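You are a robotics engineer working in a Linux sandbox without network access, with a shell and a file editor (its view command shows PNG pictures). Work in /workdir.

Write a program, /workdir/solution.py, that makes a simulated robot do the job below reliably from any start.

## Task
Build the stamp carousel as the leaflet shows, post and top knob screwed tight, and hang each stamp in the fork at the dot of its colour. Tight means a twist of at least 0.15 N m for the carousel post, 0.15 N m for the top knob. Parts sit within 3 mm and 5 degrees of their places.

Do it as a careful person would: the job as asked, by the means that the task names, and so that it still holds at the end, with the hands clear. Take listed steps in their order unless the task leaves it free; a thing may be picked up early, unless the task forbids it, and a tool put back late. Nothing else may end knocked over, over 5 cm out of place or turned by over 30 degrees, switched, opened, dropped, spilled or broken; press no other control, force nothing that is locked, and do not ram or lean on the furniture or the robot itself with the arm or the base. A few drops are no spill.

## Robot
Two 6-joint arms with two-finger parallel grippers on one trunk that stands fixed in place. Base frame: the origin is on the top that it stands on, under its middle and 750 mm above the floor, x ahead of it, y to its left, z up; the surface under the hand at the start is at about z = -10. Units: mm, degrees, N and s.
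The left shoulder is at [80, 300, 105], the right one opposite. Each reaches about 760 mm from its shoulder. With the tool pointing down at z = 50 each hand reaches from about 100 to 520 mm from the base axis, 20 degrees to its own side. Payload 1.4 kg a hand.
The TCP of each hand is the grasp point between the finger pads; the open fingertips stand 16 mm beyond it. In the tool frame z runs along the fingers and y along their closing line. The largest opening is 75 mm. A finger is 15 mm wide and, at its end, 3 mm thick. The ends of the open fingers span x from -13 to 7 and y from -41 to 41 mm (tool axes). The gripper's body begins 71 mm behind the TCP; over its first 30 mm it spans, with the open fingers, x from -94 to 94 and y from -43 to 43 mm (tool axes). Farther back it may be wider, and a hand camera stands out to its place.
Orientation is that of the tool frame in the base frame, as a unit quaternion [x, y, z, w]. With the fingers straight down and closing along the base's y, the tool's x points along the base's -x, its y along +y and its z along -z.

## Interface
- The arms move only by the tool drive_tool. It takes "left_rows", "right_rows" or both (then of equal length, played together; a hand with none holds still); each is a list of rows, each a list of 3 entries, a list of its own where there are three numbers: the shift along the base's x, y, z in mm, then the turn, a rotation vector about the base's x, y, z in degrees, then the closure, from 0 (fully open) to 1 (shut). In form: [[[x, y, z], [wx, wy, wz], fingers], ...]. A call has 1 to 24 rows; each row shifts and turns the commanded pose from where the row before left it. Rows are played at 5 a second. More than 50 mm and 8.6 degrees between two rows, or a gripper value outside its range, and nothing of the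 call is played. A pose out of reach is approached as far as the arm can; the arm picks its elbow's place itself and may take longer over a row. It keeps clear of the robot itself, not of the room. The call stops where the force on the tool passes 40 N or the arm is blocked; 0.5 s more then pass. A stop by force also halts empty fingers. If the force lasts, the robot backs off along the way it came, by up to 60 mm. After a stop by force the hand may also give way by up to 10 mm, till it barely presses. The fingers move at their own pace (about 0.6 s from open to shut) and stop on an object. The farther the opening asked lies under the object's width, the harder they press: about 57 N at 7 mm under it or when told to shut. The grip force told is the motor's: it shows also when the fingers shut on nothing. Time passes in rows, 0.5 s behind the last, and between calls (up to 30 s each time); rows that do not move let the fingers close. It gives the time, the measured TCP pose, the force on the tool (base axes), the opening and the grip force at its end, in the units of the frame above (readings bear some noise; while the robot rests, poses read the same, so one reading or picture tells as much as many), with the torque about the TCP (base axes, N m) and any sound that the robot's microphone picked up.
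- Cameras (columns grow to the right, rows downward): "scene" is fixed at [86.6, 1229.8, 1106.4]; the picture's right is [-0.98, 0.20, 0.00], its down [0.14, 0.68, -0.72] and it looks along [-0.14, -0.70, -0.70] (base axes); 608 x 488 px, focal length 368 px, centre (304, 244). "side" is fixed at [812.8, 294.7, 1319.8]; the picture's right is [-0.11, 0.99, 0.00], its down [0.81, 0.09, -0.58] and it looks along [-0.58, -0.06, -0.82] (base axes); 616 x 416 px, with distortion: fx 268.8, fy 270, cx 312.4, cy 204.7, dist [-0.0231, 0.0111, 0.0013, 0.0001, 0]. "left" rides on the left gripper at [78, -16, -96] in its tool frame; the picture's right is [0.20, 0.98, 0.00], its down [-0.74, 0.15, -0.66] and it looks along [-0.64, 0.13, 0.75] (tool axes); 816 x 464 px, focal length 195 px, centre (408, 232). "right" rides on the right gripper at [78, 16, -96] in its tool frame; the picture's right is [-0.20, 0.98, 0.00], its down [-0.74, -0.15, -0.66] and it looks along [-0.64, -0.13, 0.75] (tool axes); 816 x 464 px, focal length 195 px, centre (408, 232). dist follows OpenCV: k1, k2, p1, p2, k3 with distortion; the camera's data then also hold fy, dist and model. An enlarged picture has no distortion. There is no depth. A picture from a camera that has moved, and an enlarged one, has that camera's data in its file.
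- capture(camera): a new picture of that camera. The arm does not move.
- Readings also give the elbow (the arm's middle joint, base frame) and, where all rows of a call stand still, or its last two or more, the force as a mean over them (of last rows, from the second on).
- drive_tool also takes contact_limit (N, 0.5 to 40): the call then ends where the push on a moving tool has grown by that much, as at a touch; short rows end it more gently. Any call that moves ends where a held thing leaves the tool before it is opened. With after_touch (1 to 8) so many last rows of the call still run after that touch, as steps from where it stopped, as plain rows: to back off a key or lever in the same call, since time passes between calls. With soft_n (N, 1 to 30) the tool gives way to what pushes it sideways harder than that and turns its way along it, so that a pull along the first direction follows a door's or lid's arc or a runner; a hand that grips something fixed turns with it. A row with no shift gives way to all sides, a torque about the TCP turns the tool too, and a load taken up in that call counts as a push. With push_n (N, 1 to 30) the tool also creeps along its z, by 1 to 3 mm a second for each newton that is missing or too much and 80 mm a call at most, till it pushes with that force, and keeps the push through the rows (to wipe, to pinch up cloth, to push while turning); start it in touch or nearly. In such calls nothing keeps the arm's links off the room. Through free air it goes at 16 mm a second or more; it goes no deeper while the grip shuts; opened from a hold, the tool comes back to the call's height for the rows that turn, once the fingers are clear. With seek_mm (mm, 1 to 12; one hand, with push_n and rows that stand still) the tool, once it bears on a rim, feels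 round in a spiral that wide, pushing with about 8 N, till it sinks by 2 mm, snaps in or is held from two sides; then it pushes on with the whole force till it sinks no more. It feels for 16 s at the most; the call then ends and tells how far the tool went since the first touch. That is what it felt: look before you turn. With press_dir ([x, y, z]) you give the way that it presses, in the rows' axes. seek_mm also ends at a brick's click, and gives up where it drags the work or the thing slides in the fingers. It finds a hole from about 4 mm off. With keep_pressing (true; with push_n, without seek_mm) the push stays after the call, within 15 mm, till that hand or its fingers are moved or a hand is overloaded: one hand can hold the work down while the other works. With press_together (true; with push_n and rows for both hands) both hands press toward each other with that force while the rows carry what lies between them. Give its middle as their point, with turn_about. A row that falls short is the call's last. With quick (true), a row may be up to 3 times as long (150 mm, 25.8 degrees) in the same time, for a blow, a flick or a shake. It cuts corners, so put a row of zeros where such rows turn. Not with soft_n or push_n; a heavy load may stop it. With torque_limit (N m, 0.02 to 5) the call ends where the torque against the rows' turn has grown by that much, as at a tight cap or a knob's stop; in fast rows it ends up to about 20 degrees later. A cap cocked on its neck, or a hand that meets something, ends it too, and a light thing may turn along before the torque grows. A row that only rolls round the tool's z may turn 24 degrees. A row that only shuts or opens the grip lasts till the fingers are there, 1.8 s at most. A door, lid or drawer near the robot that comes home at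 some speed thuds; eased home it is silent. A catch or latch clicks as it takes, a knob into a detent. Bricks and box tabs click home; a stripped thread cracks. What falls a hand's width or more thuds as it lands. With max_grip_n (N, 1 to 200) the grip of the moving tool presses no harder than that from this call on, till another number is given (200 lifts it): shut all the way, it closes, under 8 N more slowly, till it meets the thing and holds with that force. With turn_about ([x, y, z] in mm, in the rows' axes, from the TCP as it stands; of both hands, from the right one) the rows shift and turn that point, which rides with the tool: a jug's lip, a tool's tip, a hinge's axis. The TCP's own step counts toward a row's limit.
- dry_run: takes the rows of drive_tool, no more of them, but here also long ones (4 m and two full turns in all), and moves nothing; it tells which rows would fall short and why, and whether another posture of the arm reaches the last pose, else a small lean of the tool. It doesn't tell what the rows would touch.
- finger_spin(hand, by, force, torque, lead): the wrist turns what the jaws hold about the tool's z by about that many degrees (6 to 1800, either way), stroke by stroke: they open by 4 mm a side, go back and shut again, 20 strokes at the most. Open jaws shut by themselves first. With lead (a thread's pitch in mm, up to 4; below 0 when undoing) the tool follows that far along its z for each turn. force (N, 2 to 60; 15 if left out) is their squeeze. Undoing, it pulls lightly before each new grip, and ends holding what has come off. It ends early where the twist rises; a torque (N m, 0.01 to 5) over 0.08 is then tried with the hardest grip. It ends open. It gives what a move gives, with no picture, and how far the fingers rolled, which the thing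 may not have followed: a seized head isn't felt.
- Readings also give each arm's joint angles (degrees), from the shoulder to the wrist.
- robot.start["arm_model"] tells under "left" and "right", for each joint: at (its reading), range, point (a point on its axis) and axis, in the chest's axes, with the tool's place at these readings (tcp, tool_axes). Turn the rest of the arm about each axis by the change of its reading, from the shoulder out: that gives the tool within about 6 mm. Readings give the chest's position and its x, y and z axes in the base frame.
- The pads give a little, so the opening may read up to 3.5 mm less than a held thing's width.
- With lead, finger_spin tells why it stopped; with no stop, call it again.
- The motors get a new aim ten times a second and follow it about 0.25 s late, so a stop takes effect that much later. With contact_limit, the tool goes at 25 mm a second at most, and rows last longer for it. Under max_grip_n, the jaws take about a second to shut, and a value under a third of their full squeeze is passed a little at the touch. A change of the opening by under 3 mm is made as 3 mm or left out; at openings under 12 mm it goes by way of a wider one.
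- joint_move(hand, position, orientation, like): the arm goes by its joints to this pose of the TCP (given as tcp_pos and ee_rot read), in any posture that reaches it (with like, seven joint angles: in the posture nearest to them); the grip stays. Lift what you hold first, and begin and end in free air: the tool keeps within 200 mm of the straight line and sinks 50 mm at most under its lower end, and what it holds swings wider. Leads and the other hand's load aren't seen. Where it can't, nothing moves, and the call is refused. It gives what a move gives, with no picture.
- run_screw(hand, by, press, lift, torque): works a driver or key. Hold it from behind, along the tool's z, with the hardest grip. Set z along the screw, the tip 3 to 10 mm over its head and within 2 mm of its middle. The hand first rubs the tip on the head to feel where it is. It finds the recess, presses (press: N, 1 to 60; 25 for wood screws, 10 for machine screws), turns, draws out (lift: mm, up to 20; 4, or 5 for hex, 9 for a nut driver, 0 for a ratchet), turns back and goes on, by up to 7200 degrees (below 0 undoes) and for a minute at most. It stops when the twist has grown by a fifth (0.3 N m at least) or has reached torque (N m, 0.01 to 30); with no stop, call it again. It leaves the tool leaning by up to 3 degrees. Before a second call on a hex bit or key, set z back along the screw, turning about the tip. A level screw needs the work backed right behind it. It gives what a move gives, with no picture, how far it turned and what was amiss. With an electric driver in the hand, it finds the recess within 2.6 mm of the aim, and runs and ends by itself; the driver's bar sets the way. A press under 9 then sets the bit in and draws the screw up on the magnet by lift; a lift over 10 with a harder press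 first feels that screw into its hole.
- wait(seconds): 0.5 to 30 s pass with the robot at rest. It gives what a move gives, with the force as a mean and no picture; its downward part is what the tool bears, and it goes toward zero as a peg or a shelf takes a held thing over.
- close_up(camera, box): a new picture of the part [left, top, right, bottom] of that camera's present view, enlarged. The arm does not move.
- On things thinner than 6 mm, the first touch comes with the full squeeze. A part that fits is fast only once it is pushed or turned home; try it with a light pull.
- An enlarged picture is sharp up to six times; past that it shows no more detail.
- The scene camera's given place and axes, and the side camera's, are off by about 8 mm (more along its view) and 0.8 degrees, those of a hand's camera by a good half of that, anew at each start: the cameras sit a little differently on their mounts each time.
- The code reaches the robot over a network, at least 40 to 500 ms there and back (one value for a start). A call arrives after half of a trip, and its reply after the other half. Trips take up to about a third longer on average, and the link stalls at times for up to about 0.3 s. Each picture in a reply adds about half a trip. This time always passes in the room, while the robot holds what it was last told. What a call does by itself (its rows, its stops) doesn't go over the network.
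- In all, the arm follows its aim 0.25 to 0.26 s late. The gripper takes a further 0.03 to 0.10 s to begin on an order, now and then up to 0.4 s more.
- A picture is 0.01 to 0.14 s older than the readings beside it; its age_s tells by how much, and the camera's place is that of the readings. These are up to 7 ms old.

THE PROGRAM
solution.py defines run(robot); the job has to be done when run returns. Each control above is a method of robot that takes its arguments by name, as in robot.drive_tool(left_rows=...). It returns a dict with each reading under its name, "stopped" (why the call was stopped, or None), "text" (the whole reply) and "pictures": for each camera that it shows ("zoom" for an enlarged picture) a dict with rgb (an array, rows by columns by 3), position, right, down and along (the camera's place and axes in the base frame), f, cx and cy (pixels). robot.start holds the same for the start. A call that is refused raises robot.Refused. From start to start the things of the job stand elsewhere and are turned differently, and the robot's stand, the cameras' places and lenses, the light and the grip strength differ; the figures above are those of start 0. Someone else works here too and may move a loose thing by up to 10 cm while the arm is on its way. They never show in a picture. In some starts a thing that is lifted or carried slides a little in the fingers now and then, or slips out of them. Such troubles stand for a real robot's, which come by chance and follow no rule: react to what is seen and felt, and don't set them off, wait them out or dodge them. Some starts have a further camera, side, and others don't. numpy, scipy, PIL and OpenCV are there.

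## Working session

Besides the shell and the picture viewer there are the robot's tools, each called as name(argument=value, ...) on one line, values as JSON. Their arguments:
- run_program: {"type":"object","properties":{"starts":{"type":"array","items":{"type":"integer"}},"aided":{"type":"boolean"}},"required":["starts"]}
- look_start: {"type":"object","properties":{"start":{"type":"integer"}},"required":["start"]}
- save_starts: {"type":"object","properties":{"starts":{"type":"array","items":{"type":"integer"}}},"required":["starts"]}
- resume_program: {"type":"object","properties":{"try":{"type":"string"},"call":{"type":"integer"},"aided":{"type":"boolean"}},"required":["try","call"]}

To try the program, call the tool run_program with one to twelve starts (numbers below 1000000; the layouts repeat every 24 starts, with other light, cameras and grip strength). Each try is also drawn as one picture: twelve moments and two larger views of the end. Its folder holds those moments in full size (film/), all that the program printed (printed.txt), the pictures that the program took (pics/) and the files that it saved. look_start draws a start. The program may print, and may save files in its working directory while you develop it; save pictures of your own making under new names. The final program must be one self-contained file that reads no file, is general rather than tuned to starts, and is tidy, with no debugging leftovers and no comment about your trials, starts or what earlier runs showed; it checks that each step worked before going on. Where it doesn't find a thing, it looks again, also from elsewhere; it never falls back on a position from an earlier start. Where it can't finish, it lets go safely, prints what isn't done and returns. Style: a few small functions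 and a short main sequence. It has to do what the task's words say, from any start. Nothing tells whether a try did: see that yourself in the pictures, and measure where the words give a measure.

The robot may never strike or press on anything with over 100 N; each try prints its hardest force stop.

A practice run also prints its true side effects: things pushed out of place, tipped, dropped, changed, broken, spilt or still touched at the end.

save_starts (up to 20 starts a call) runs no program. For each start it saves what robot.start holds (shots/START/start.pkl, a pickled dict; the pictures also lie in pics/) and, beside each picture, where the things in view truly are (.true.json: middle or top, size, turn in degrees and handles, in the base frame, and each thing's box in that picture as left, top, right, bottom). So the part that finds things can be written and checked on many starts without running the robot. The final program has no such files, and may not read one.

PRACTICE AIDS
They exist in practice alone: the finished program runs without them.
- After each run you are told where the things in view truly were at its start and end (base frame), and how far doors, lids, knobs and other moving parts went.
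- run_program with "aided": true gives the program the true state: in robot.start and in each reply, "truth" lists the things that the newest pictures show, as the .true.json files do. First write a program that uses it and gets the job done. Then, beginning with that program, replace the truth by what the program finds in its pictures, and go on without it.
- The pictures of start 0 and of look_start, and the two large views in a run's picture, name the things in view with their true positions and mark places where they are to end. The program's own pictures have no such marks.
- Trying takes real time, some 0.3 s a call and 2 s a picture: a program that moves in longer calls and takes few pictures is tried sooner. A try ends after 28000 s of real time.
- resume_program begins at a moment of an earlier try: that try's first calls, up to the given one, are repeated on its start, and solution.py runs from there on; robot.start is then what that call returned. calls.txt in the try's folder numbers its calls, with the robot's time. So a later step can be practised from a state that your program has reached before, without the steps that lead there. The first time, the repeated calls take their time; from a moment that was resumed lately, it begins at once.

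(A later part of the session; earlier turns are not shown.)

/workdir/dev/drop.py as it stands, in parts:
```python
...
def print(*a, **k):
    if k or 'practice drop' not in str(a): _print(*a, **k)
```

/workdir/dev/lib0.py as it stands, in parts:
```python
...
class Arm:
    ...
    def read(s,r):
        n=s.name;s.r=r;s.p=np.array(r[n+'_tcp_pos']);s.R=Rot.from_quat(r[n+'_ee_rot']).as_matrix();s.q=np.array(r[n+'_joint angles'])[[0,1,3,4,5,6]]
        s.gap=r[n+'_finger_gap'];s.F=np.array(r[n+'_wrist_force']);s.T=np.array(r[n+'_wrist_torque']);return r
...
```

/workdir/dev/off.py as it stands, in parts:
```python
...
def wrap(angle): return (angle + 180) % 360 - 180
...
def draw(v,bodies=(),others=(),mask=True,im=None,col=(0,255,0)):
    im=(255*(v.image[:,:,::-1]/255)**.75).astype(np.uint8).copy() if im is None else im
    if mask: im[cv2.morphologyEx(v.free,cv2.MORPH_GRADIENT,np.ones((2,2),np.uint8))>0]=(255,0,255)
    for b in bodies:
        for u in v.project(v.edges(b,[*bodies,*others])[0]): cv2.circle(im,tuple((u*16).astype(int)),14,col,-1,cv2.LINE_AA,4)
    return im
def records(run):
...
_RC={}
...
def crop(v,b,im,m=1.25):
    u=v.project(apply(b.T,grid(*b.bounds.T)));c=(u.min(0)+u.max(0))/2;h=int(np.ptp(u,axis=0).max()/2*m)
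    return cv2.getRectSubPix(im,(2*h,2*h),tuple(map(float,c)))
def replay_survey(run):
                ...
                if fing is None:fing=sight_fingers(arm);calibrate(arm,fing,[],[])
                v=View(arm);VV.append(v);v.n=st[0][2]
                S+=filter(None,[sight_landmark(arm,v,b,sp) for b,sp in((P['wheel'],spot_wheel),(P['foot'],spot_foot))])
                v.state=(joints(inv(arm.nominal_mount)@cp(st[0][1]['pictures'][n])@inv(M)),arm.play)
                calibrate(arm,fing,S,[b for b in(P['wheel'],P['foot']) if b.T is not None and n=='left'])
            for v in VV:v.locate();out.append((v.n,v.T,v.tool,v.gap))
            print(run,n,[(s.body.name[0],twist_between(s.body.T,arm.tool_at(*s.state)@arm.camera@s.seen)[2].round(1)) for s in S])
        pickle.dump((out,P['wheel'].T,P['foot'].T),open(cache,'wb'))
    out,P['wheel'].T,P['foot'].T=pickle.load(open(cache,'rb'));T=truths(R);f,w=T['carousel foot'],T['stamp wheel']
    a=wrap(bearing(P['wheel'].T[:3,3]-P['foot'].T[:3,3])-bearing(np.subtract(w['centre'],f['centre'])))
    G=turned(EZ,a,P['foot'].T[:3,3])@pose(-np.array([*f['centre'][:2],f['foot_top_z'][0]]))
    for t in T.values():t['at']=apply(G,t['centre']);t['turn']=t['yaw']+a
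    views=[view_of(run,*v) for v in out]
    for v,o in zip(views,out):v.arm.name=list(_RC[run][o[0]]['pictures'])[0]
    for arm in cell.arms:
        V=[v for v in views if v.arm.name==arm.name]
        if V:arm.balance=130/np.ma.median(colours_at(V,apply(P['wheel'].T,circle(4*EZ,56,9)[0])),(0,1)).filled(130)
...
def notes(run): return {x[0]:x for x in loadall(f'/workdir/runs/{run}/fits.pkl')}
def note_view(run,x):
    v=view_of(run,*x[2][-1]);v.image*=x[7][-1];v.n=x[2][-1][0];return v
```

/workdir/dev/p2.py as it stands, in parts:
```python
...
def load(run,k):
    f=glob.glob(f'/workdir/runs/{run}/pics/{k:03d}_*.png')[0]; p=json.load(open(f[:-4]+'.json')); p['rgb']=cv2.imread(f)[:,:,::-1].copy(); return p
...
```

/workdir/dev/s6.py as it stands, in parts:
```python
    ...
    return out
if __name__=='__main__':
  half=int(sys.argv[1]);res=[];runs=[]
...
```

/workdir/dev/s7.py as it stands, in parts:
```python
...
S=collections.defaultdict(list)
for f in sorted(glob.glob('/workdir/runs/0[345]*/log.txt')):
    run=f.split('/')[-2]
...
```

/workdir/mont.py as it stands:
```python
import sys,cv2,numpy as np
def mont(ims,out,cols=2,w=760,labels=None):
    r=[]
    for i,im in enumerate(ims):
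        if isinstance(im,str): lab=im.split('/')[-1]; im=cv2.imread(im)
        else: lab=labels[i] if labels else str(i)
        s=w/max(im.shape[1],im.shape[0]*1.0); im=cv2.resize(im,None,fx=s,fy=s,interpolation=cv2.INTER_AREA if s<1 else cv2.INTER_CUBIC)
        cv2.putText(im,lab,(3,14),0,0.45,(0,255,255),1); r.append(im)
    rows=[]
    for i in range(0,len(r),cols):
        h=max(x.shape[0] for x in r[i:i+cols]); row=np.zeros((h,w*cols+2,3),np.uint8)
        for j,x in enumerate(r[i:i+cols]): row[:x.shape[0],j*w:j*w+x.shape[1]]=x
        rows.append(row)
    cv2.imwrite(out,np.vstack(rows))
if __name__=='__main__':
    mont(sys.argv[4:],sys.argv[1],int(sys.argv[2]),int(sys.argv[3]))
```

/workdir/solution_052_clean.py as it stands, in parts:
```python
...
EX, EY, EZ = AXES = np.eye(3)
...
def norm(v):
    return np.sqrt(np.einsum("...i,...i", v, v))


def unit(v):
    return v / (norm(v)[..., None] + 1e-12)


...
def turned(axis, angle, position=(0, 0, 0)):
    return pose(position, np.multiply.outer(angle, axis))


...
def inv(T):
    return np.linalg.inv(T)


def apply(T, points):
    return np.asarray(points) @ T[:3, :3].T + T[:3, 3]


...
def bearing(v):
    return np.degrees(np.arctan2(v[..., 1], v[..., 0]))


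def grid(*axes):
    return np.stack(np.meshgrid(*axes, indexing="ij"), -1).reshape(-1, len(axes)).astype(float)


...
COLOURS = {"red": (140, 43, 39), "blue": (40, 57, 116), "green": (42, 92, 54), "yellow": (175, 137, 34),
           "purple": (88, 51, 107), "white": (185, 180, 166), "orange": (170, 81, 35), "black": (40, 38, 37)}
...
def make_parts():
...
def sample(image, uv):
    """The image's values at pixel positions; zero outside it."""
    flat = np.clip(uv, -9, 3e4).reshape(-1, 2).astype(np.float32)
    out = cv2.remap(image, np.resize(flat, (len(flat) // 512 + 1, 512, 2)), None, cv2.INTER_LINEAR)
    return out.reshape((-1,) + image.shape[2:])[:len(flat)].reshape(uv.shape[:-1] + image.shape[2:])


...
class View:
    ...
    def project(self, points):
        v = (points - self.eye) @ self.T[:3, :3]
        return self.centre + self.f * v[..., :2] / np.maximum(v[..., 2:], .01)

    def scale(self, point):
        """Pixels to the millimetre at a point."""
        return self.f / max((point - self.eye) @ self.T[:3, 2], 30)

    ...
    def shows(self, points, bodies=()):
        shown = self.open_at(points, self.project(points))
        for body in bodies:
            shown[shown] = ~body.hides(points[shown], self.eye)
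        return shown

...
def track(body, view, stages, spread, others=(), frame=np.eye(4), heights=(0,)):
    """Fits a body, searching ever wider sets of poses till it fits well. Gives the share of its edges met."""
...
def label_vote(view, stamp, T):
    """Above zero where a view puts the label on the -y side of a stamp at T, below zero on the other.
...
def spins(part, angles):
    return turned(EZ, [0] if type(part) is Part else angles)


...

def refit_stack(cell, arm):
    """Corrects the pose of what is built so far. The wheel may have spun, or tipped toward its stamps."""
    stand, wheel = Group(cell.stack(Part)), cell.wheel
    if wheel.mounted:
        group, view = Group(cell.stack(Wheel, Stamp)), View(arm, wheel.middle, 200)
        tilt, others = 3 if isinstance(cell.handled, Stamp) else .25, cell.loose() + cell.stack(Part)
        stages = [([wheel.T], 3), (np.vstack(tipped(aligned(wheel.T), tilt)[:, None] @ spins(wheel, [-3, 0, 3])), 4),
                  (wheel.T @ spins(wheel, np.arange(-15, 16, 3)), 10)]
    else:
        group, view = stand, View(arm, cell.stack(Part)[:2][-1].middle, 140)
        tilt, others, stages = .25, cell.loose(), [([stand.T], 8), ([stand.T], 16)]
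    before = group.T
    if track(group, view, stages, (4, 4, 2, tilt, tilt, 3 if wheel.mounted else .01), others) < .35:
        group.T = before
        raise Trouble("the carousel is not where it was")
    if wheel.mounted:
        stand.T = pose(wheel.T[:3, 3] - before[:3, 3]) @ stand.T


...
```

```bash
cd /workdir; cat dev/ends.py; ls runs/052_start374 runs/052_start374/film; cat dev/map.py; cat pv.py; head -5 runs/052_start374/calls.txt; ls runs/052_start374/pics/*.png | wc -l
```

```text
import sys,re,numpy as np
wrap=lambda a:(a+180)%360-180
for l in open(sys.argv[1]):
    s=l.split()[0];P={k:np.array(v.split(),float) for k,v in re.findall(r'([a-z]+)([-\d ]+)',l)}
    f,w=P['foot'],P['wheel'];S=P['stamps'].reshape(8,4);a=np.radians(w[3]-90+45*np.arange(8))
    seat=np.c_[w[0]+68*np.cos(a),w[1]+68*np.sin(a),np.full(8,f[2]+57)]
    H=dict(post=52.7,collar=59.5,wheel=74.5,spacer=88.7,knob=107)
    print(s,f"stamps: worst {np.linalg.norm(S[:,:3]-seat,axis=1).max():.1f} mm, {abs(wrap(S[:,3]-w[3]-45*np.arange(8))).max():.0f} deg;",
      f"stack: worst {max(np.linalg.norm(P[k][:3]-f[:3]-(0,0,h)) for k,h in H.items() if k in P):.1f} mm;", 'not in view:',[k for k in H if k not in P])
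runs/052_start374:
calls.txt
film
film.png
pics
printed.txt
solution.py

runs/052_start374/film:
00_0s.png
01_65s.png
02_168s.png
03_247s.png
04_391s.png
05_612s.png
06_940s.png
07_1229s.png
08_1525s.png
09_1783s.png
10_2198s.png
11_2657s.png
import sys,glob,os
run=sys.argv[1]
P=sorted({int(os.path.basename(p).split('_')[0]) for p in glob.glob(f'runs/{run}/pics/*.png')})[1:]
C=[l.split() for l in open(f'runs/{run}/calls.txt')]
K=[c for c in C if c[-1] in('capture','close_up')]
print(len(P),len(K),len(C))
m={c[0]:p for c,p in zip(K,P)}
a,b=map(int,sys.argv[2:4]);on=False
for c in C:
    if m.get(c[0],-1)>=a: on=True
    if m.get(c[0],-1)>b: break
    if on: print(' '.join(c),m.get(c[0],''),end=' | ')
"""pv.py cols width RUN:a-b[,c-d] ... -> /tmp/m.png from the program's own pictures"""
import sys,glob,os,cv2,numpy as np
from mont import mont
ims,labs=[],[]
for spec in sys.argv[3:]:
    run,rs=spec.split(':');P={int(os.path.basename(p).split('_')[0]):p for p in glob.glob(f'/workdir/runs/{run}/pics/*.png')}
    for r in rs.split(','):
        a,b=(list(map(int,r.split('-')))*2)[:2]
        for k in sorted(P):
            if a<=k<=b: ims.append((255*(cv2.imread(P[k])/255)**.7).astype(np.uint8));labs.append(f"{run.split('start')[1]}:{k}")
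mont(ims,'/tmp/m.png',int(sys.argv[1]),int(sys.argv[2]),labs);print(len(ims))
1 1.1 s wait
2 1.9 s joint_move
3 4.0 s drive_tool
4 4.1 s capture
5 4.3 s close_up
319
```

View /workdir/runs/052_start374/film.png

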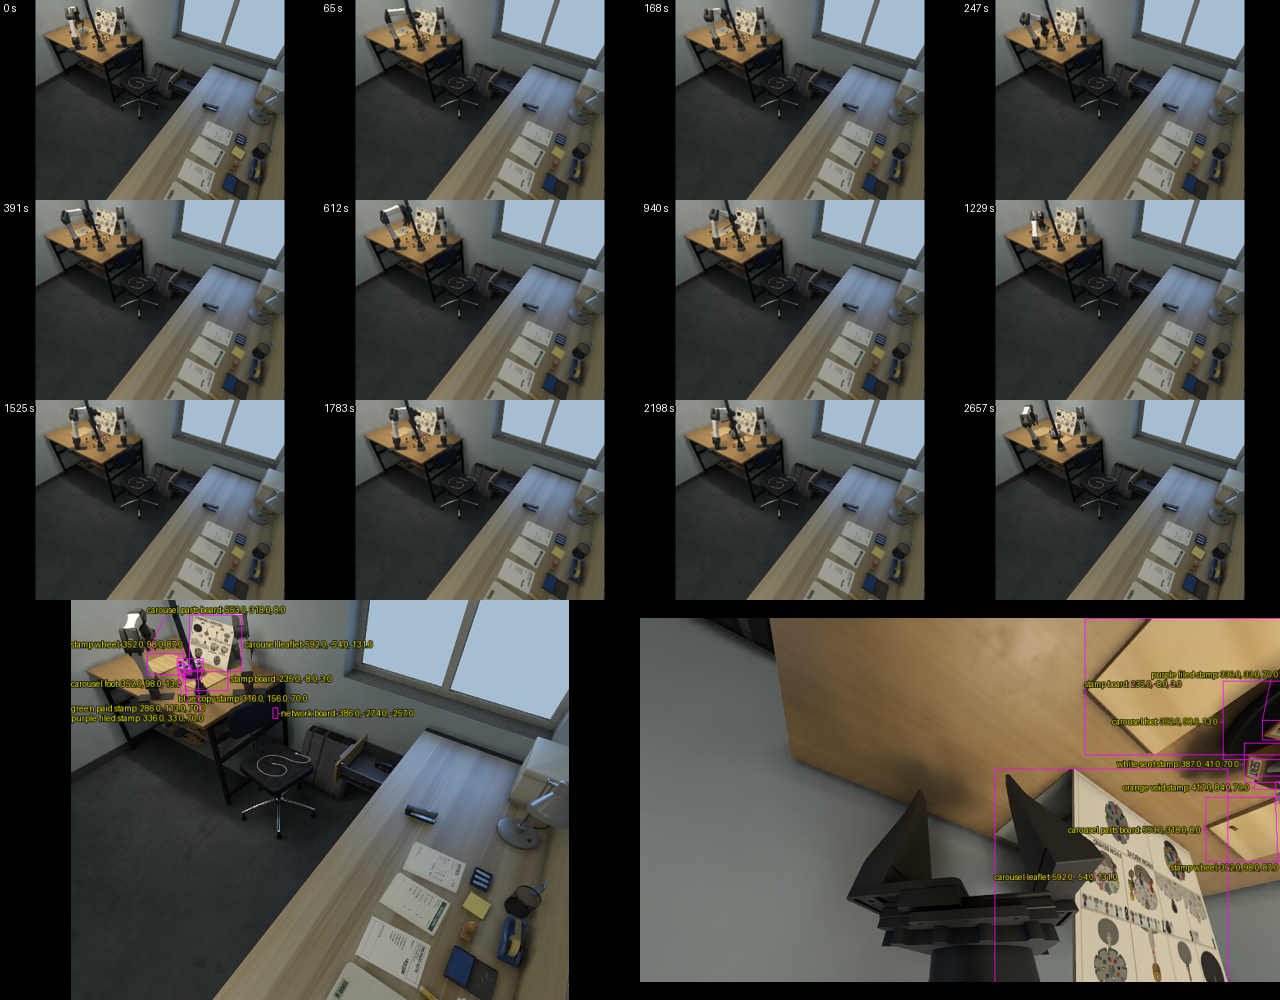

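```bash
cd /workdir; ls runs/052_start374/pics/*.png | sed 's/.*\///' | tr '\n' ' ' | cut -c2400-4200; python3 pv.py 8 230 052_start374:640-800
```

```text
59_zoom.png 461_zoom.png 462_zoom.png 465_zoom.png 466_zoom.png 469_left.png 471_left.png 473_left.png 475_left.png 477_left.png 479_left.png 481_left.png 483_left.png 485_left.png 487_left.png 489_left.png 491_left.png 493_left.png 495_left.png 497_left.png 500_left.png 502_left.png 504_zoom.png 506_zoom.png 508_zoom.png 516_zoom.png 518_zoom.png 520_zoom.png 521_zoom.png 524_zoom.png 536_zoom.png 537_zoom.png 540_zoom.png 542_zoom.png 549_zoom.png 551_zoom.png 554_zoom.png 566_zoom.png 569_zoom.png 578_zoom.png 580_zoom.png 584_zoom.png 585_zoom.png 588_zoom.png 597_zoom.png 598_zoom.png 600_zoom.png 607_zoom.png 609_zoom.png 612_zoom.png 613_zoom.png 616_zoom.png 632_zoom.png 753_zoom.png 754_zoom.png 756_zoom.png 762_zoom.png 764_zoom.png 772_zoom.png 774_zoom.png 781_zoom.png 786_zoom.png 787_zoom.png 790_zoom.png 793_zoom.png 796_zoom.png 797_zoom.png 799_zoom.png 808_zoom.png 812_zoom.png 813_zoom.png 816_zoom.png 819_zoom.png 822_zoom.png 823_zoom.png 827_left.png 829_zoom.png 831_zoom.png 832_zoom.png 833_zoom.png 835_zoom.png 841_zoom.png 845_zoom.png 846_zoom.png 849_zoom.png 852_zoom.png 855_zoom.png 856_zoom.png 858_zoom.png 866_zoom.png 871_zoom.png 872_zoom.png 875_zoom.png 878_zoom.png 880_zoom.png 883_zoom.png 884_zoom.png 886_zoom.png 892_zoom.png 896_zoom.png 897_zoom.png 900_zoom.png 903_zoom.png 907_zoom.png 908_zoom.png 910_zoom.png 916_zoom.png 920_zoom.png 921_zoom.png 924_zoom.png 927_zoom.png 930_zoom.png 931_zoom.png 933_zoom.png 941_zoom.png 943_zoom.png 951_zoom.png 954_zoom.png 960_zoom.png 971_left.png 973_zoom.png 975_zoom.png 976_zoom.png 977_zoom.png 978_zoom.png 979_zoom.png 980_zoom.png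 981_zoom.png 982_zoom.png 984_zoom.png 985_zoom.png 987_zoom.png 988_zoom.png 990_left.png 993_left.png 995_left.png 997_left.png 999_left.png 
15
```

View /tmp/m.png

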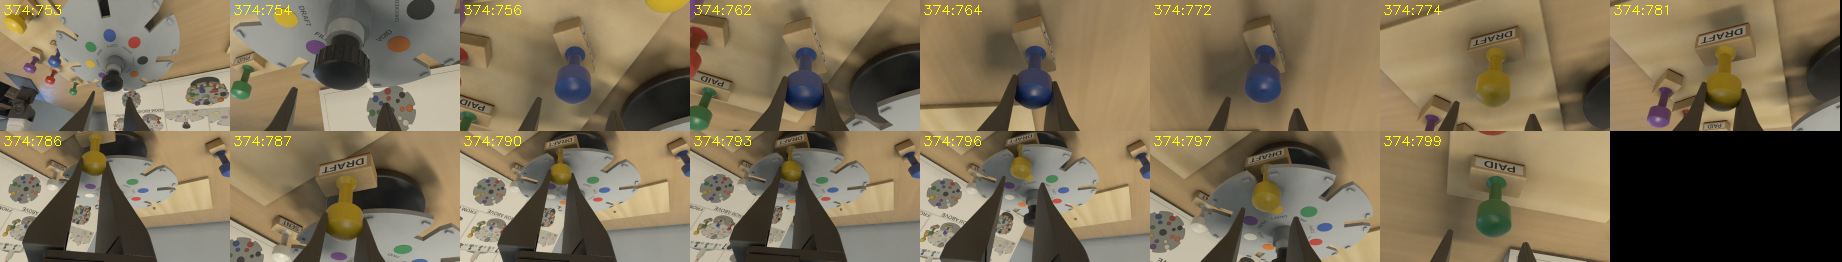

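```bash
cd /workdir; python3 pv.py 3 600 052_start374:858-884,896,907,908
```

```text
12
```

View /tmp/m.png

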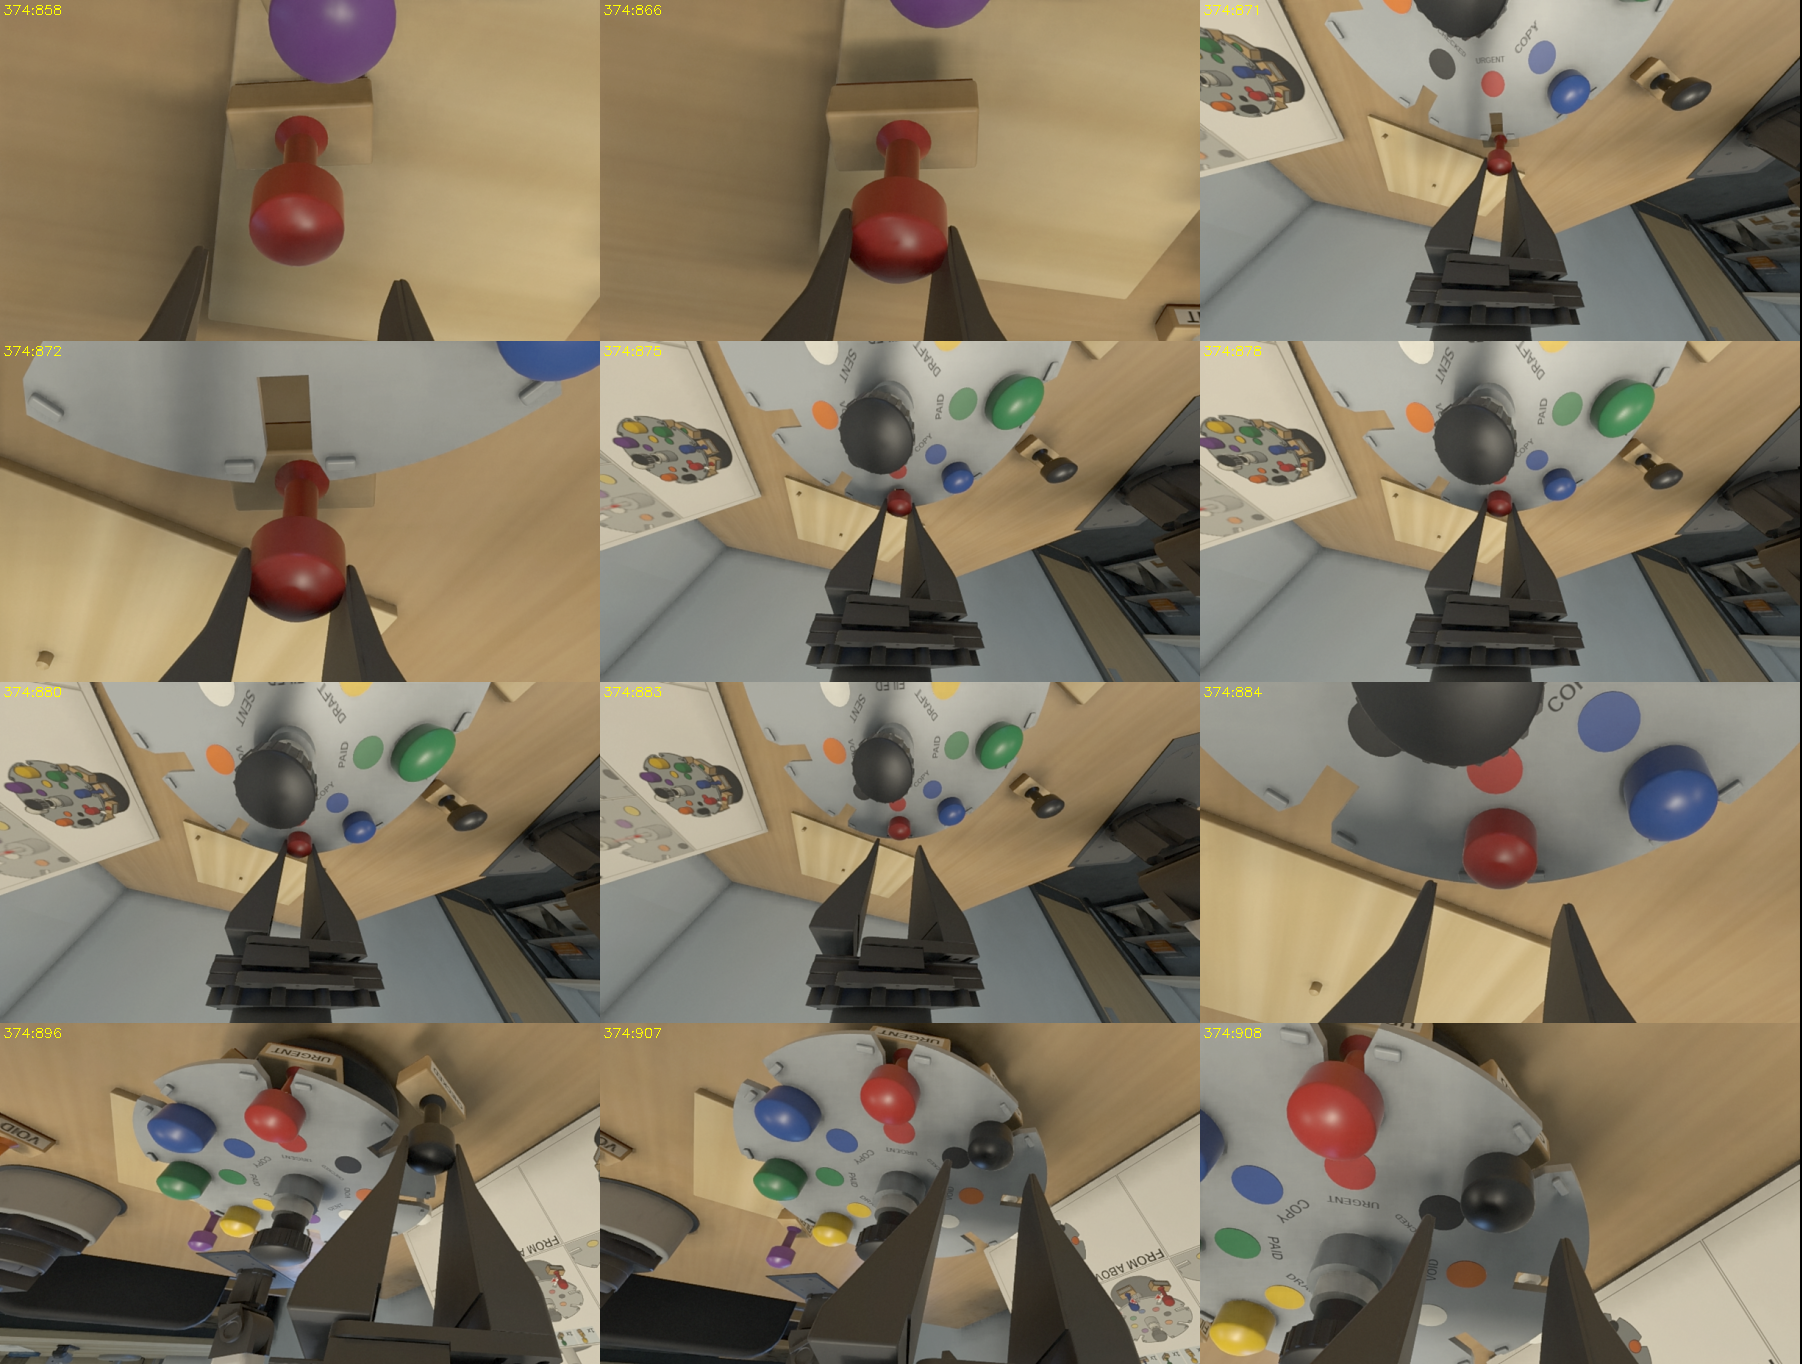

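```bash
cd /workdir/dev; cat > s8.py <<'EOF'
from off import *
import re
A=[]
for f in sorted(glob.glob('/workdir/runs/0[345]*/log.txt')):
    run=f.split('/')[-2]
    if run[:3] not in('034','036','043','048','050','051'):continue
    L=open(f).read();done={m[2]:int(m[1]) for m in re.finditer(r'\[(\d+) .*DONE install (\w+) stamp',L)};Y={c:[] for c in done}
    for n,name,kw,r in records(run):
        T={t['name']:t for t in r.get('truth') or [] if 'centre' in t};w=T.get('stamp wheel')
        for k,t in T.items():
            c=k.split()[0]
            if w and k.endswith('stamp') and c in done and n>=done[c]-1:Y[c].append((n,wrap(t['yaw']-w['yaw']-45*list(COLOURS).index(c))))
    for c,y in Y.items():
        if y:
            y=np.array(y);A.append((y[0,1],y[-1,1]))
            if abs(y[[0,-1],1]).max()>2.5:print(run,c,y[0],y[-1],y[1:][abs(np.diff(y[:,1]))>1.5].tolist())
A=np.array(A);A=A[abs(A[:,0])<90];print(len(A),A.std(0),np.diff(A).std(),abs(np.diff(A)).max())
EOF
python3 s8.py; cat drop.py full.py
```

```text
036_start231 green [ 490. -180.] [ 650. -180.] [[553.0, 179.0], [555.0, -180.0], [588.0, 179.0], [589.0, -180.0]]
036_start234 green [486.   3.] [676.   3.] []
048_start342 orange [668.   5.] [798.   5.] []
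048_start343 blue [564.   0.] [709.   4.] []
050_start353 black [936.  -4.] [1024.   -3.] []
050_start355 white [2377.   -5.] [2515.   -5.] []
050_start360 green [1251.   -4.] [1665.   -4.] []
050_start363 white [2241.    3.] [2387.    3.] []
051_start341 yellow [1133.    0.] [1762.    3.] [[1159.0, 3.0]]
051_start342 red [1237.    3.] [1543.    2.] []
051_start348 orange [1143.    3.] [1213.    3.] []
051_start350 orange [1069.    6.] [1258.    5.] []
447 [1.08 1.09] 0.613962529180578 4.0
_D = dict(seen=set(), at=None, rng=None)
_row, _dr2 = Arm.row, Arm.drive
def _row2(s, aim):
    if _D['at'] is not None:
        _D['at'] -= 1
        if _D['at'] < 0: s.opening = s.load.width + 8
    return _row(s, aim)
def _drive2(s, aims, **k):
    if _D['rng'] is None: _D['rng'] = np.random.default_rng(int(abs(s.motors).sum() * 1000))
    if s.load and 'travel' in _by(4) and s.load.name not in _D['seen'] and len(aims) > 8:
        _D['seen'].add(s.load.name)
        if _D['rng'].random() < (.4 if isinstance(s.load, Stamp) else .6 if s.load.name == 'post' else .9):
            r = _D['at'] = int(_D['rng'].integers(0, 3)); log('DROP', s.load.name, r, s.load.middle.round())
            try: _dr2(s, aims[:r + 5], **k)
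            finally: _D['at'] = None
            s.grip(0, 40); s.commands.clear()
            raise Trouble('practice drop')
    return _dr2(s, aims, **k)
Arm.row, Arm.drive = _row2, _drive2
_print = print
def print(*a, **k):
    if k or 'practice drop' not in str(a): _print(*a, **k)
run = harness(run)
```

```bash
cd /workdir/dev; cat > s9.py <<'EOF'
from off import *
import off
label=grid((-18,0,18),[-11],(4,10,16));A=[];ims=[]
for f in sorted(glob.glob('/workdir/runs/0[45][81]*/fits.pkl'))[int(sys.argv[1])::2]:
    run=f.split('/')[-2];off._RC.clear();k0=0
    for k,x in notes(run).items():
        if x[5]!='refit_stack' or len(x[1])<2 or x[1][0][0]!='wheel' or k<k0+5:continue
        k0=k;P=make_parts();B=[]
        for n,T in x[1]+x[4]:P[n].T=T;B.append(P[n])
        v=note_view(run,x);TT={t['name'].split()[0]:t for t in off._RC[run][v.n].get('truth') or [] if t['name'].endswith(('stamp','wheel'))}
        for n,place in x[1][1:]:
            s=P[n];O=[b for b in B if b is not s];vis=v.shows(apply(place,label),B).mean()
            if vis<.6 or s.colour not in TT or 'stamp' not in TT:continue
            g=copy.copy(s);sh=track(g,v,[(place@spins(s,a),3) for a in(np.arange(-6,7,3),)],(2,2,1,.3,.3,10),O)
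            t=bearing((inv(place)@g.T)[:3,0]);tt=wrap(TT[s.colour]['yaw']-TT['stamp']['yaw']-45*list(COLOURS).index(s.colour));e=unit(apply(inv(place),v.eye)-10*EZ)
            A.append((int(run[:3]),int(run[9:]),k,vis,sh,t-tt,tt,v.scale(place[:3,3]),*e))
pickle.dump(np.array(A),open(f'/tmp/s9_{sys.argv[1]}.pkl','wb'))
EOF
export OMP_NUM_THREADS=1 OPENBLAS_NUM_THREADS=1; time (python3 s9.py 0 & python3 s9.py 1; wait); python3 - <<'EOF'
import pickle,numpy as np
np.set_printoptions(precision=2,suppress=True,linewidth=200)
A=np.vstack([pickle.load(open(f'/tmp/s9_{h}.pkl','rb')) for h in(0,1)]);print(len(A),A[:,5].mean(),A[:,5].std(),np.percentile(A[:,4],[1,10,50,90]))
print(A[(abs(A[:,5])>2.2)|(abs(A[:,6])>2.5)])
EOF
```

```text
159 0.18048289390479108 2.158337404325317 [0.35 0.47 0.57 0.66]
[[ 48.   343.   116.     1.     0.66   3.79   1.     2.38  -0.28  -0.43   0.86]
 [ 48.   343.   121.     1.     0.38   5.28   1.     2.52  -0.54  -0.5    0.67]
 [ 48.   343.   144.     0.89   0.58   1.92   4.     2.38  -0.55  -0.32   0.77]
 [ 48.   343.   183.     0.78   0.61   4.04   2.     2.53   0.05  -0.49   0.87]
 [ 48.   345.   124.     1.     0.49   3.92   2.     2.39  -0.5   -0.45   0.74]
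 [ 48.   345.   133.     1.     0.59  -5.21   0.     2.39  -0.16  -0.59   0.79]
 [ 48.   345.   138.     0.78   0.64  -4.73   0.     2.53  -0.02  -0.51   0.86]
 [ 48.   348.   104.     1.     0.61  -4.22   1.     2.38  -0.27  -0.41   0.87]
 [ 48.   348.   109.     1.     0.47   2.89   1.     2.37  -0.7   -0.33   0.63]
 [ 51.   341.   224.     1.     0.65   4.86   0.     2.33  -0.33  -0.39   0.86]
 [ 51.   341.   365.     1.     0.64   1.56   4.     3.     0.8   -0.51   0.32]
 [ 51.   341.   370.     1.     0.6    1.56   4.     3.11   0.81  -0.49   0.33]
 [ 51.   343.   192.     0.89   0.6    4.14   1.     2.5    0.11  -0.48   0.87]
 [ 51.   343.   211.     0.78   0.63  -3.21   1.     2.41  -0.21  -0.33   0.92]
 [ 51.   343.   225.     0.67   0.59  -3.56   1.     2.39  -0.14  -0.35   0.93]
 [ 51.   343.   264.     0.89   0.64  -3.16   1.     3.07   0.35  -0.87   0.35]
 [ 51.   343.   289.     1.     0.6    2.77   1.     2.2   -0.54  -0.34   0.77]
 [ 51.   343.   300.     0.78   0.67  -3.11   1.     2.05  -0.18  -0.37   0.91]
 [ 51.   343.   308.     0.67   0.51   3.07  -1.     2.41   0.32  -0.29   0.9 ]
 [ 51.   343.   327.     0.67   0.57   2.51  -1.     2.4    0.32  -0.29   0.9 ]
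 [ 51.   343.   348.     0.67   0.53   2.87  -1.     2.42   0.33  -0.29   0.9 ]
 [ 51.   343.   369.     0.89   0.5   -3.19   1.     2.44  -0.21  -0.44   0.87]
 [ 51.   343.   384.     0.78   0.52   2.34   0.     2.44   0.3   -0.32   0.9 ]
 [ 51.   345.   289.     0.67   0.55  -2.61   0.     2.81  -0.21  -0.62   0.76]
 [ 51.   350.   194.     0.89   0.44   6.39  -2.     2.62  -0.42  -0.53   0.74]
 [ 51.   350.   204.     0.89   0.47   4.79  -1.     2.58  -0.47  -0.43   0.77]
 [ 51.   350.   267.     0.67   0.53   2.63  -1.     2.51  -0.19  -0.38   0.9 ]
 [ 51.   350.   293.     0.89   0.34  -3.54   0.     2.89   0.69  -0.33   0.64]
 [ 51.   350.   293.     1.     0.46  -3.07  -2.     2.57  -0.04  -0.69   0.73]
 [ 51.   350.   298.     0.67   0.43  -3.82   0.     3.19   0.6   -0.42   0.68]
 [ 51.   350.   298.     0.89   0.46   2.6   -1.     2.81  -0.25  -0.63   0.74]
 [ 51.   362.   318.     0.78   0.48   2.21  -1.     1.98   0.2   -0.34   0.92]
 [ 51.   362.   360.     0.89   0.52   2.55  -1.     2.45  -0.76  -0.21   0.62]
 [ 51.   362.   421.     1.     0.57  -3.37  -2.     2.09  -0.15  -0.51   0.85]
 [ 48.   332.   111.     0.89   0.66   3.47   0.     2.23  -0.38  -0.32   0.87]
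 [ 48.   342.   114.     1.     0.54  -3.32   0.     2.43  -0.19  -0.47   0.86]
 [ 48.   342.   137.     1.     0.5   -2.56   0.     2.23  -0.2   -0.52   0.83]
 [ 48.   342.   142.     0.89   0.54  -2.9    0.     2.4   -0.11  -0.44   0.89]
 [ 48.   342.   153.     0.67   0.51  -2.41  -1.     2.64  -0.25  -0.51   0.82]
 [ 48.   344.   124.     0.78   0.61  -2.69  -1.     2.43  -0.14  -0.4    0.91]
 [ 48.   347.   175.     1.     0.43   3.3    1.     2.45  -0.66  -0.41   0.63]
 [ 48.   347.   212.     0.67   0.66   2.49   0.     1.86   0.25  -0.4    0.88]
 [ 48.   349.   112.     1.     0.48  -4.16  -1.     2.47   0.38  -0.42   0.82]
 [ 48.   349.   138.     1.     0.52  -2.54  -2.     2.19  -0.16  -0.48   0.86]
 [ 48.   349.   174.     1.     0.58  -3.52   0.     1.87  -0.03  -0.49   0.87]
 [ 48.   351.   125.     1.     0.64   3.48   0.     2.43   0.21  -0.42   0.88]
 [ 51.   342.   179.     1.     0.68   3.54   0.     2.3   -0.3   -0.4    0.86]
 [ 51.   347.   175.     0.67   0.61  -2.71  -1.     2.67  -0.1   -0.58   0.81]
 [ 51.   347.   186.     0.78   0.65  -2.86  -1.     2.54   0.05  -0.42   0.91]
 [ 51.   347.   224.     1.     0.52   2.86   0.     1.93   0.15  -0.54   0.83]
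 [ 51.   347.   254.     1.     0.35   5.25   1.     2.53  -0.86  -0.13   0.49]
 [ 51.   347.   274.     1.     0.61   2.9    0.     2.24   0.04  -0.41   0.91]
 [ 51.   347.   327.     1.     0.62   3.89  -1.     2.53  -0.02  -0.42   0.91]
 [ 51.   349.   214.     1.     0.53  -3.67  -2.     2.37  -0.14  -0.59   0.8 ]
 [ 51.   349.   250.     1.     0.67   2.41   0.     1.89   0.13  -0.41   0.9 ]
 [ 51.   364.   229.     1.     0.45   2.57   0.     2.62  -0.65  -0.39   0.65]]
real	0m12.268s
user	0m20.612s
sys	0m0.939s
```

```bash
cd /workdir/dev; cat > t1.py <<'EOF'
from off import *
import off
label=grid((-18,0,18),[-11],(4,10,16))
def cases():
  if os.path.exists('/tmp/t1.pkl'):return pickle.load(open('/tmp/t1.pkl','rb'))
  C=[]
  for f in sorted(glob.glob('/workdir/runs/0[45][81]*/fits.pkl')):
    run=f.split('/')[-2];off._RC.clear();k0=0
    for k,x in notes(run).items():
        if x[5]!='refit_stack' or len(x[1])<2 or x[1][0][0]!='wheel' or k<k0+5:continue
        k0=k;P=make_parts();B=[]
        for n,T in x[1]+x[4]:P[n].T=T;B.append(P[n])
        v=note_view(run,x);TT={t['name'].split()[0]:t for t in off._RC[run][v.n].get('truth') or [] if t['name'].endswith(('stamp','wheel'))};v.arm=None
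        for n,place in x[1][1:]:
            s=P[n];vis=v.shows(apply(place,label),B).mean()
            if vis<.6 or s.colour not in TT or 'stamp' not in TT:continue
            C.append((run[:3]+run[9:]+':'+str(k),vars(v),n,x[1]+x[4],wrap(TT[s.colour]['yaw']-TT['stamp']['yaw']-45*list(COLOURS).index(s.colour)),vis))
  pickle.dump(C,open('/tmp/t1.pkl','wb'));return C
def each():
  for tag,vv,n,BB,tt,vis in cases():
    v=object.__new__(View);vars(v).update(vv);P=make_parts()
    for m,T in BB:P[m].T=T
    yield tag,v,P[n],[P[m] for m,_ in BB if m!=n],tt,vis
if __name__=='__main__':
  ims=[];labs=[]
  for tag,v,s,O,tt,vis in each():
    place=s.T;sh=track(s,v,[(place@spins(s,np.arange(-6,7,3)),3)],(2,2,1,.3,.3,10),O);t=bearing((inv(place)@s.T)[:3,0])
    if abs(t-tt)>3.5 and len(ims)<12:ims.append(crop(v,s,draw(v,[s],O),1.));labs.append(f'{tag} {t:.1f} {tt} {(inv(place)@s.T)[:3,3].round(1)}')
  mont(ims,'/tmp/m.png',4,420,labs)
EOF
python3 t1.py
```

```text
(no output)
```

View /tmp/m.png

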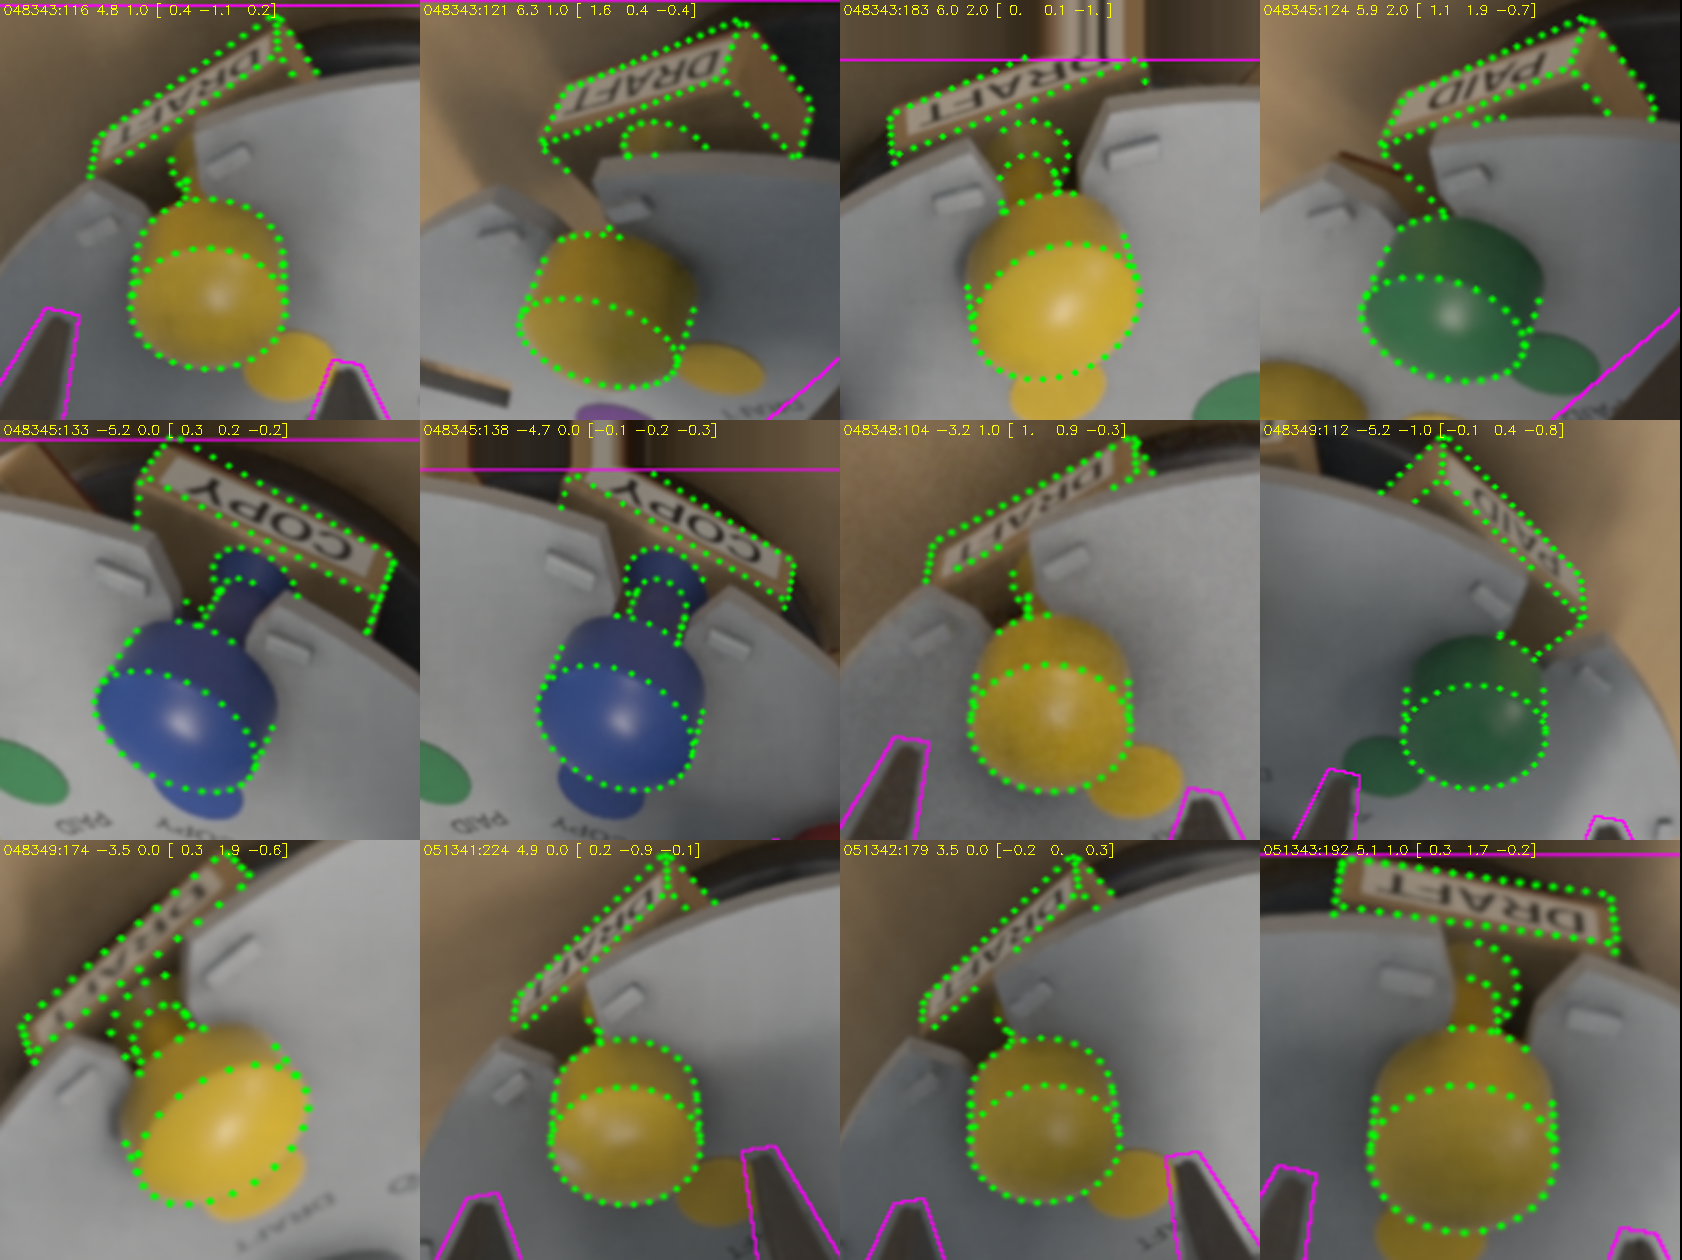

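```bash
cd /workdir/dev; cat > t2.py <<'EOF'
from t1 import *
def lines(view,T,others):
    strip=apply(T,grid(np.arange(-16,16.1,1),[-10.3],np.arange(0,20,.4)))
    shade=sample(view.image[...,2],view.project(strip)).reshape(33,-1)
    shown=view.shows(strip,others).reshape(33,-1)
    return norm((np.diff(shade)[:,:-3]*shown[:,4:]*shown[:,:-4]).mean(0))*(unit(apply(inv(T),view.eye))[1]<-.2)
if __name__=='__main__':
  A=[]
  for tag,v,s,O,tt,vis in each():
    O=[o for o in O if o.name=='wheel'];t0=time.time()
    an=np.arange(-60,60.1,.5);sc=np.array([lines(v,T,O) for T in s.T@turned(EZ,an)]);t=an[sc.argmax()]
    e=unit(apply(inv(s.T),v.eye)-10*EZ);lv=label_vote(v,copy.copy(s),s.T@turned(EZ,t))
    A.append((t-tt,sc.max(),lv))
    if abs(t-tt)>1.6:print(tag,s.name,t,tt,round(vis,2),sc.max().round(),sc[abs(an-t)>10].max().round(),e,round(lv,2),round(time.time()-t0,1))
  A=np.array(A);print(len(A),A[abs(A[:,0])<10,0].std(),A[abs(A[:,0])<10,0].mean(),np.percentile(A[:,1:],[0,10,50,90],axis=0))
EOF
python3 t2.py
```

```text
048342:216 blue stamp 3.5 0.0 0.67 9.0 5.0 [-0.1  -0.31  0.95] 0.6 2.0
048343:144 blue stamp 0.0 4.0 0.89 7.0 7.0 [-0.55 -0.32  0.77] -0.0 2.0
048344:124 blue stamp 9.5 1.0 0.67 4.0 3.0 [ 0.43 -0.26  0.87] -0.0 1.7
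048349:117 green stamp -3.0 -1.0 1.0 24.0 11.0 [-0.6  -0.39  0.7 ] 0.83 0.7
051343:241 yellow stamp -50.5 1.0 0.89 4.0 2.0 [-0.88 -0.04  0.47] -0.0 0.5
051345:284 green stamp -29.5 1.0 0.78 3.0 3.0 [-0.8  -0.14  0.59] -0.0 1.7
051347:254 green stamp -8.0 1.0 1.0 3.0 2.0 [-0.86 -0.13  0.49] -0.0 1.8
051347:274 yellow stamp -8.0 -1.0 0.67 3.0 2.0 [-0.43 -0.23  0.87] -0.0 1.9
051347:327 green stamp 3.5 0.0 0.78 5.0 2.0 [ 0.44 -0.22  0.87] -0.0 1.6
051348:258 red stamp -5.0 0.0 1.0 4.0 3.0 [-0.85 -0.13  0.51] -0.0 1.7
051348:264 red stamp -3.0 1.0 0.67 5.0 3.0 [-0.79 -0.17  0.59] -0.0 1.8
051350:277 green stamp 6.0 0.0 0.67 4.0 3.0 [-0.04 -0.3   0.95] 0.59 1.6
051351:293 green stamp 5.0 1.0 0.67 4.0 2.0 [-0.1  -0.31  0.95] 0.59 1.6
051362:391 yellow stamp -5.5 -2.0 0.67 4.0 3.0 [ 0.08 -0.3   0.95] 0.58 1.9
051364:301 red stamp -9.0 1.0 0.67 4.0 4.0 [-0.36 -0.26  0.89] -0.0 1.7
159 1.6057756282179743 -0.003205128205128205 [[ 2.6   0.  ]
 [ 6.26 -0.  ]
 [20.9   0.76]
 [36.44  1.18]]
```

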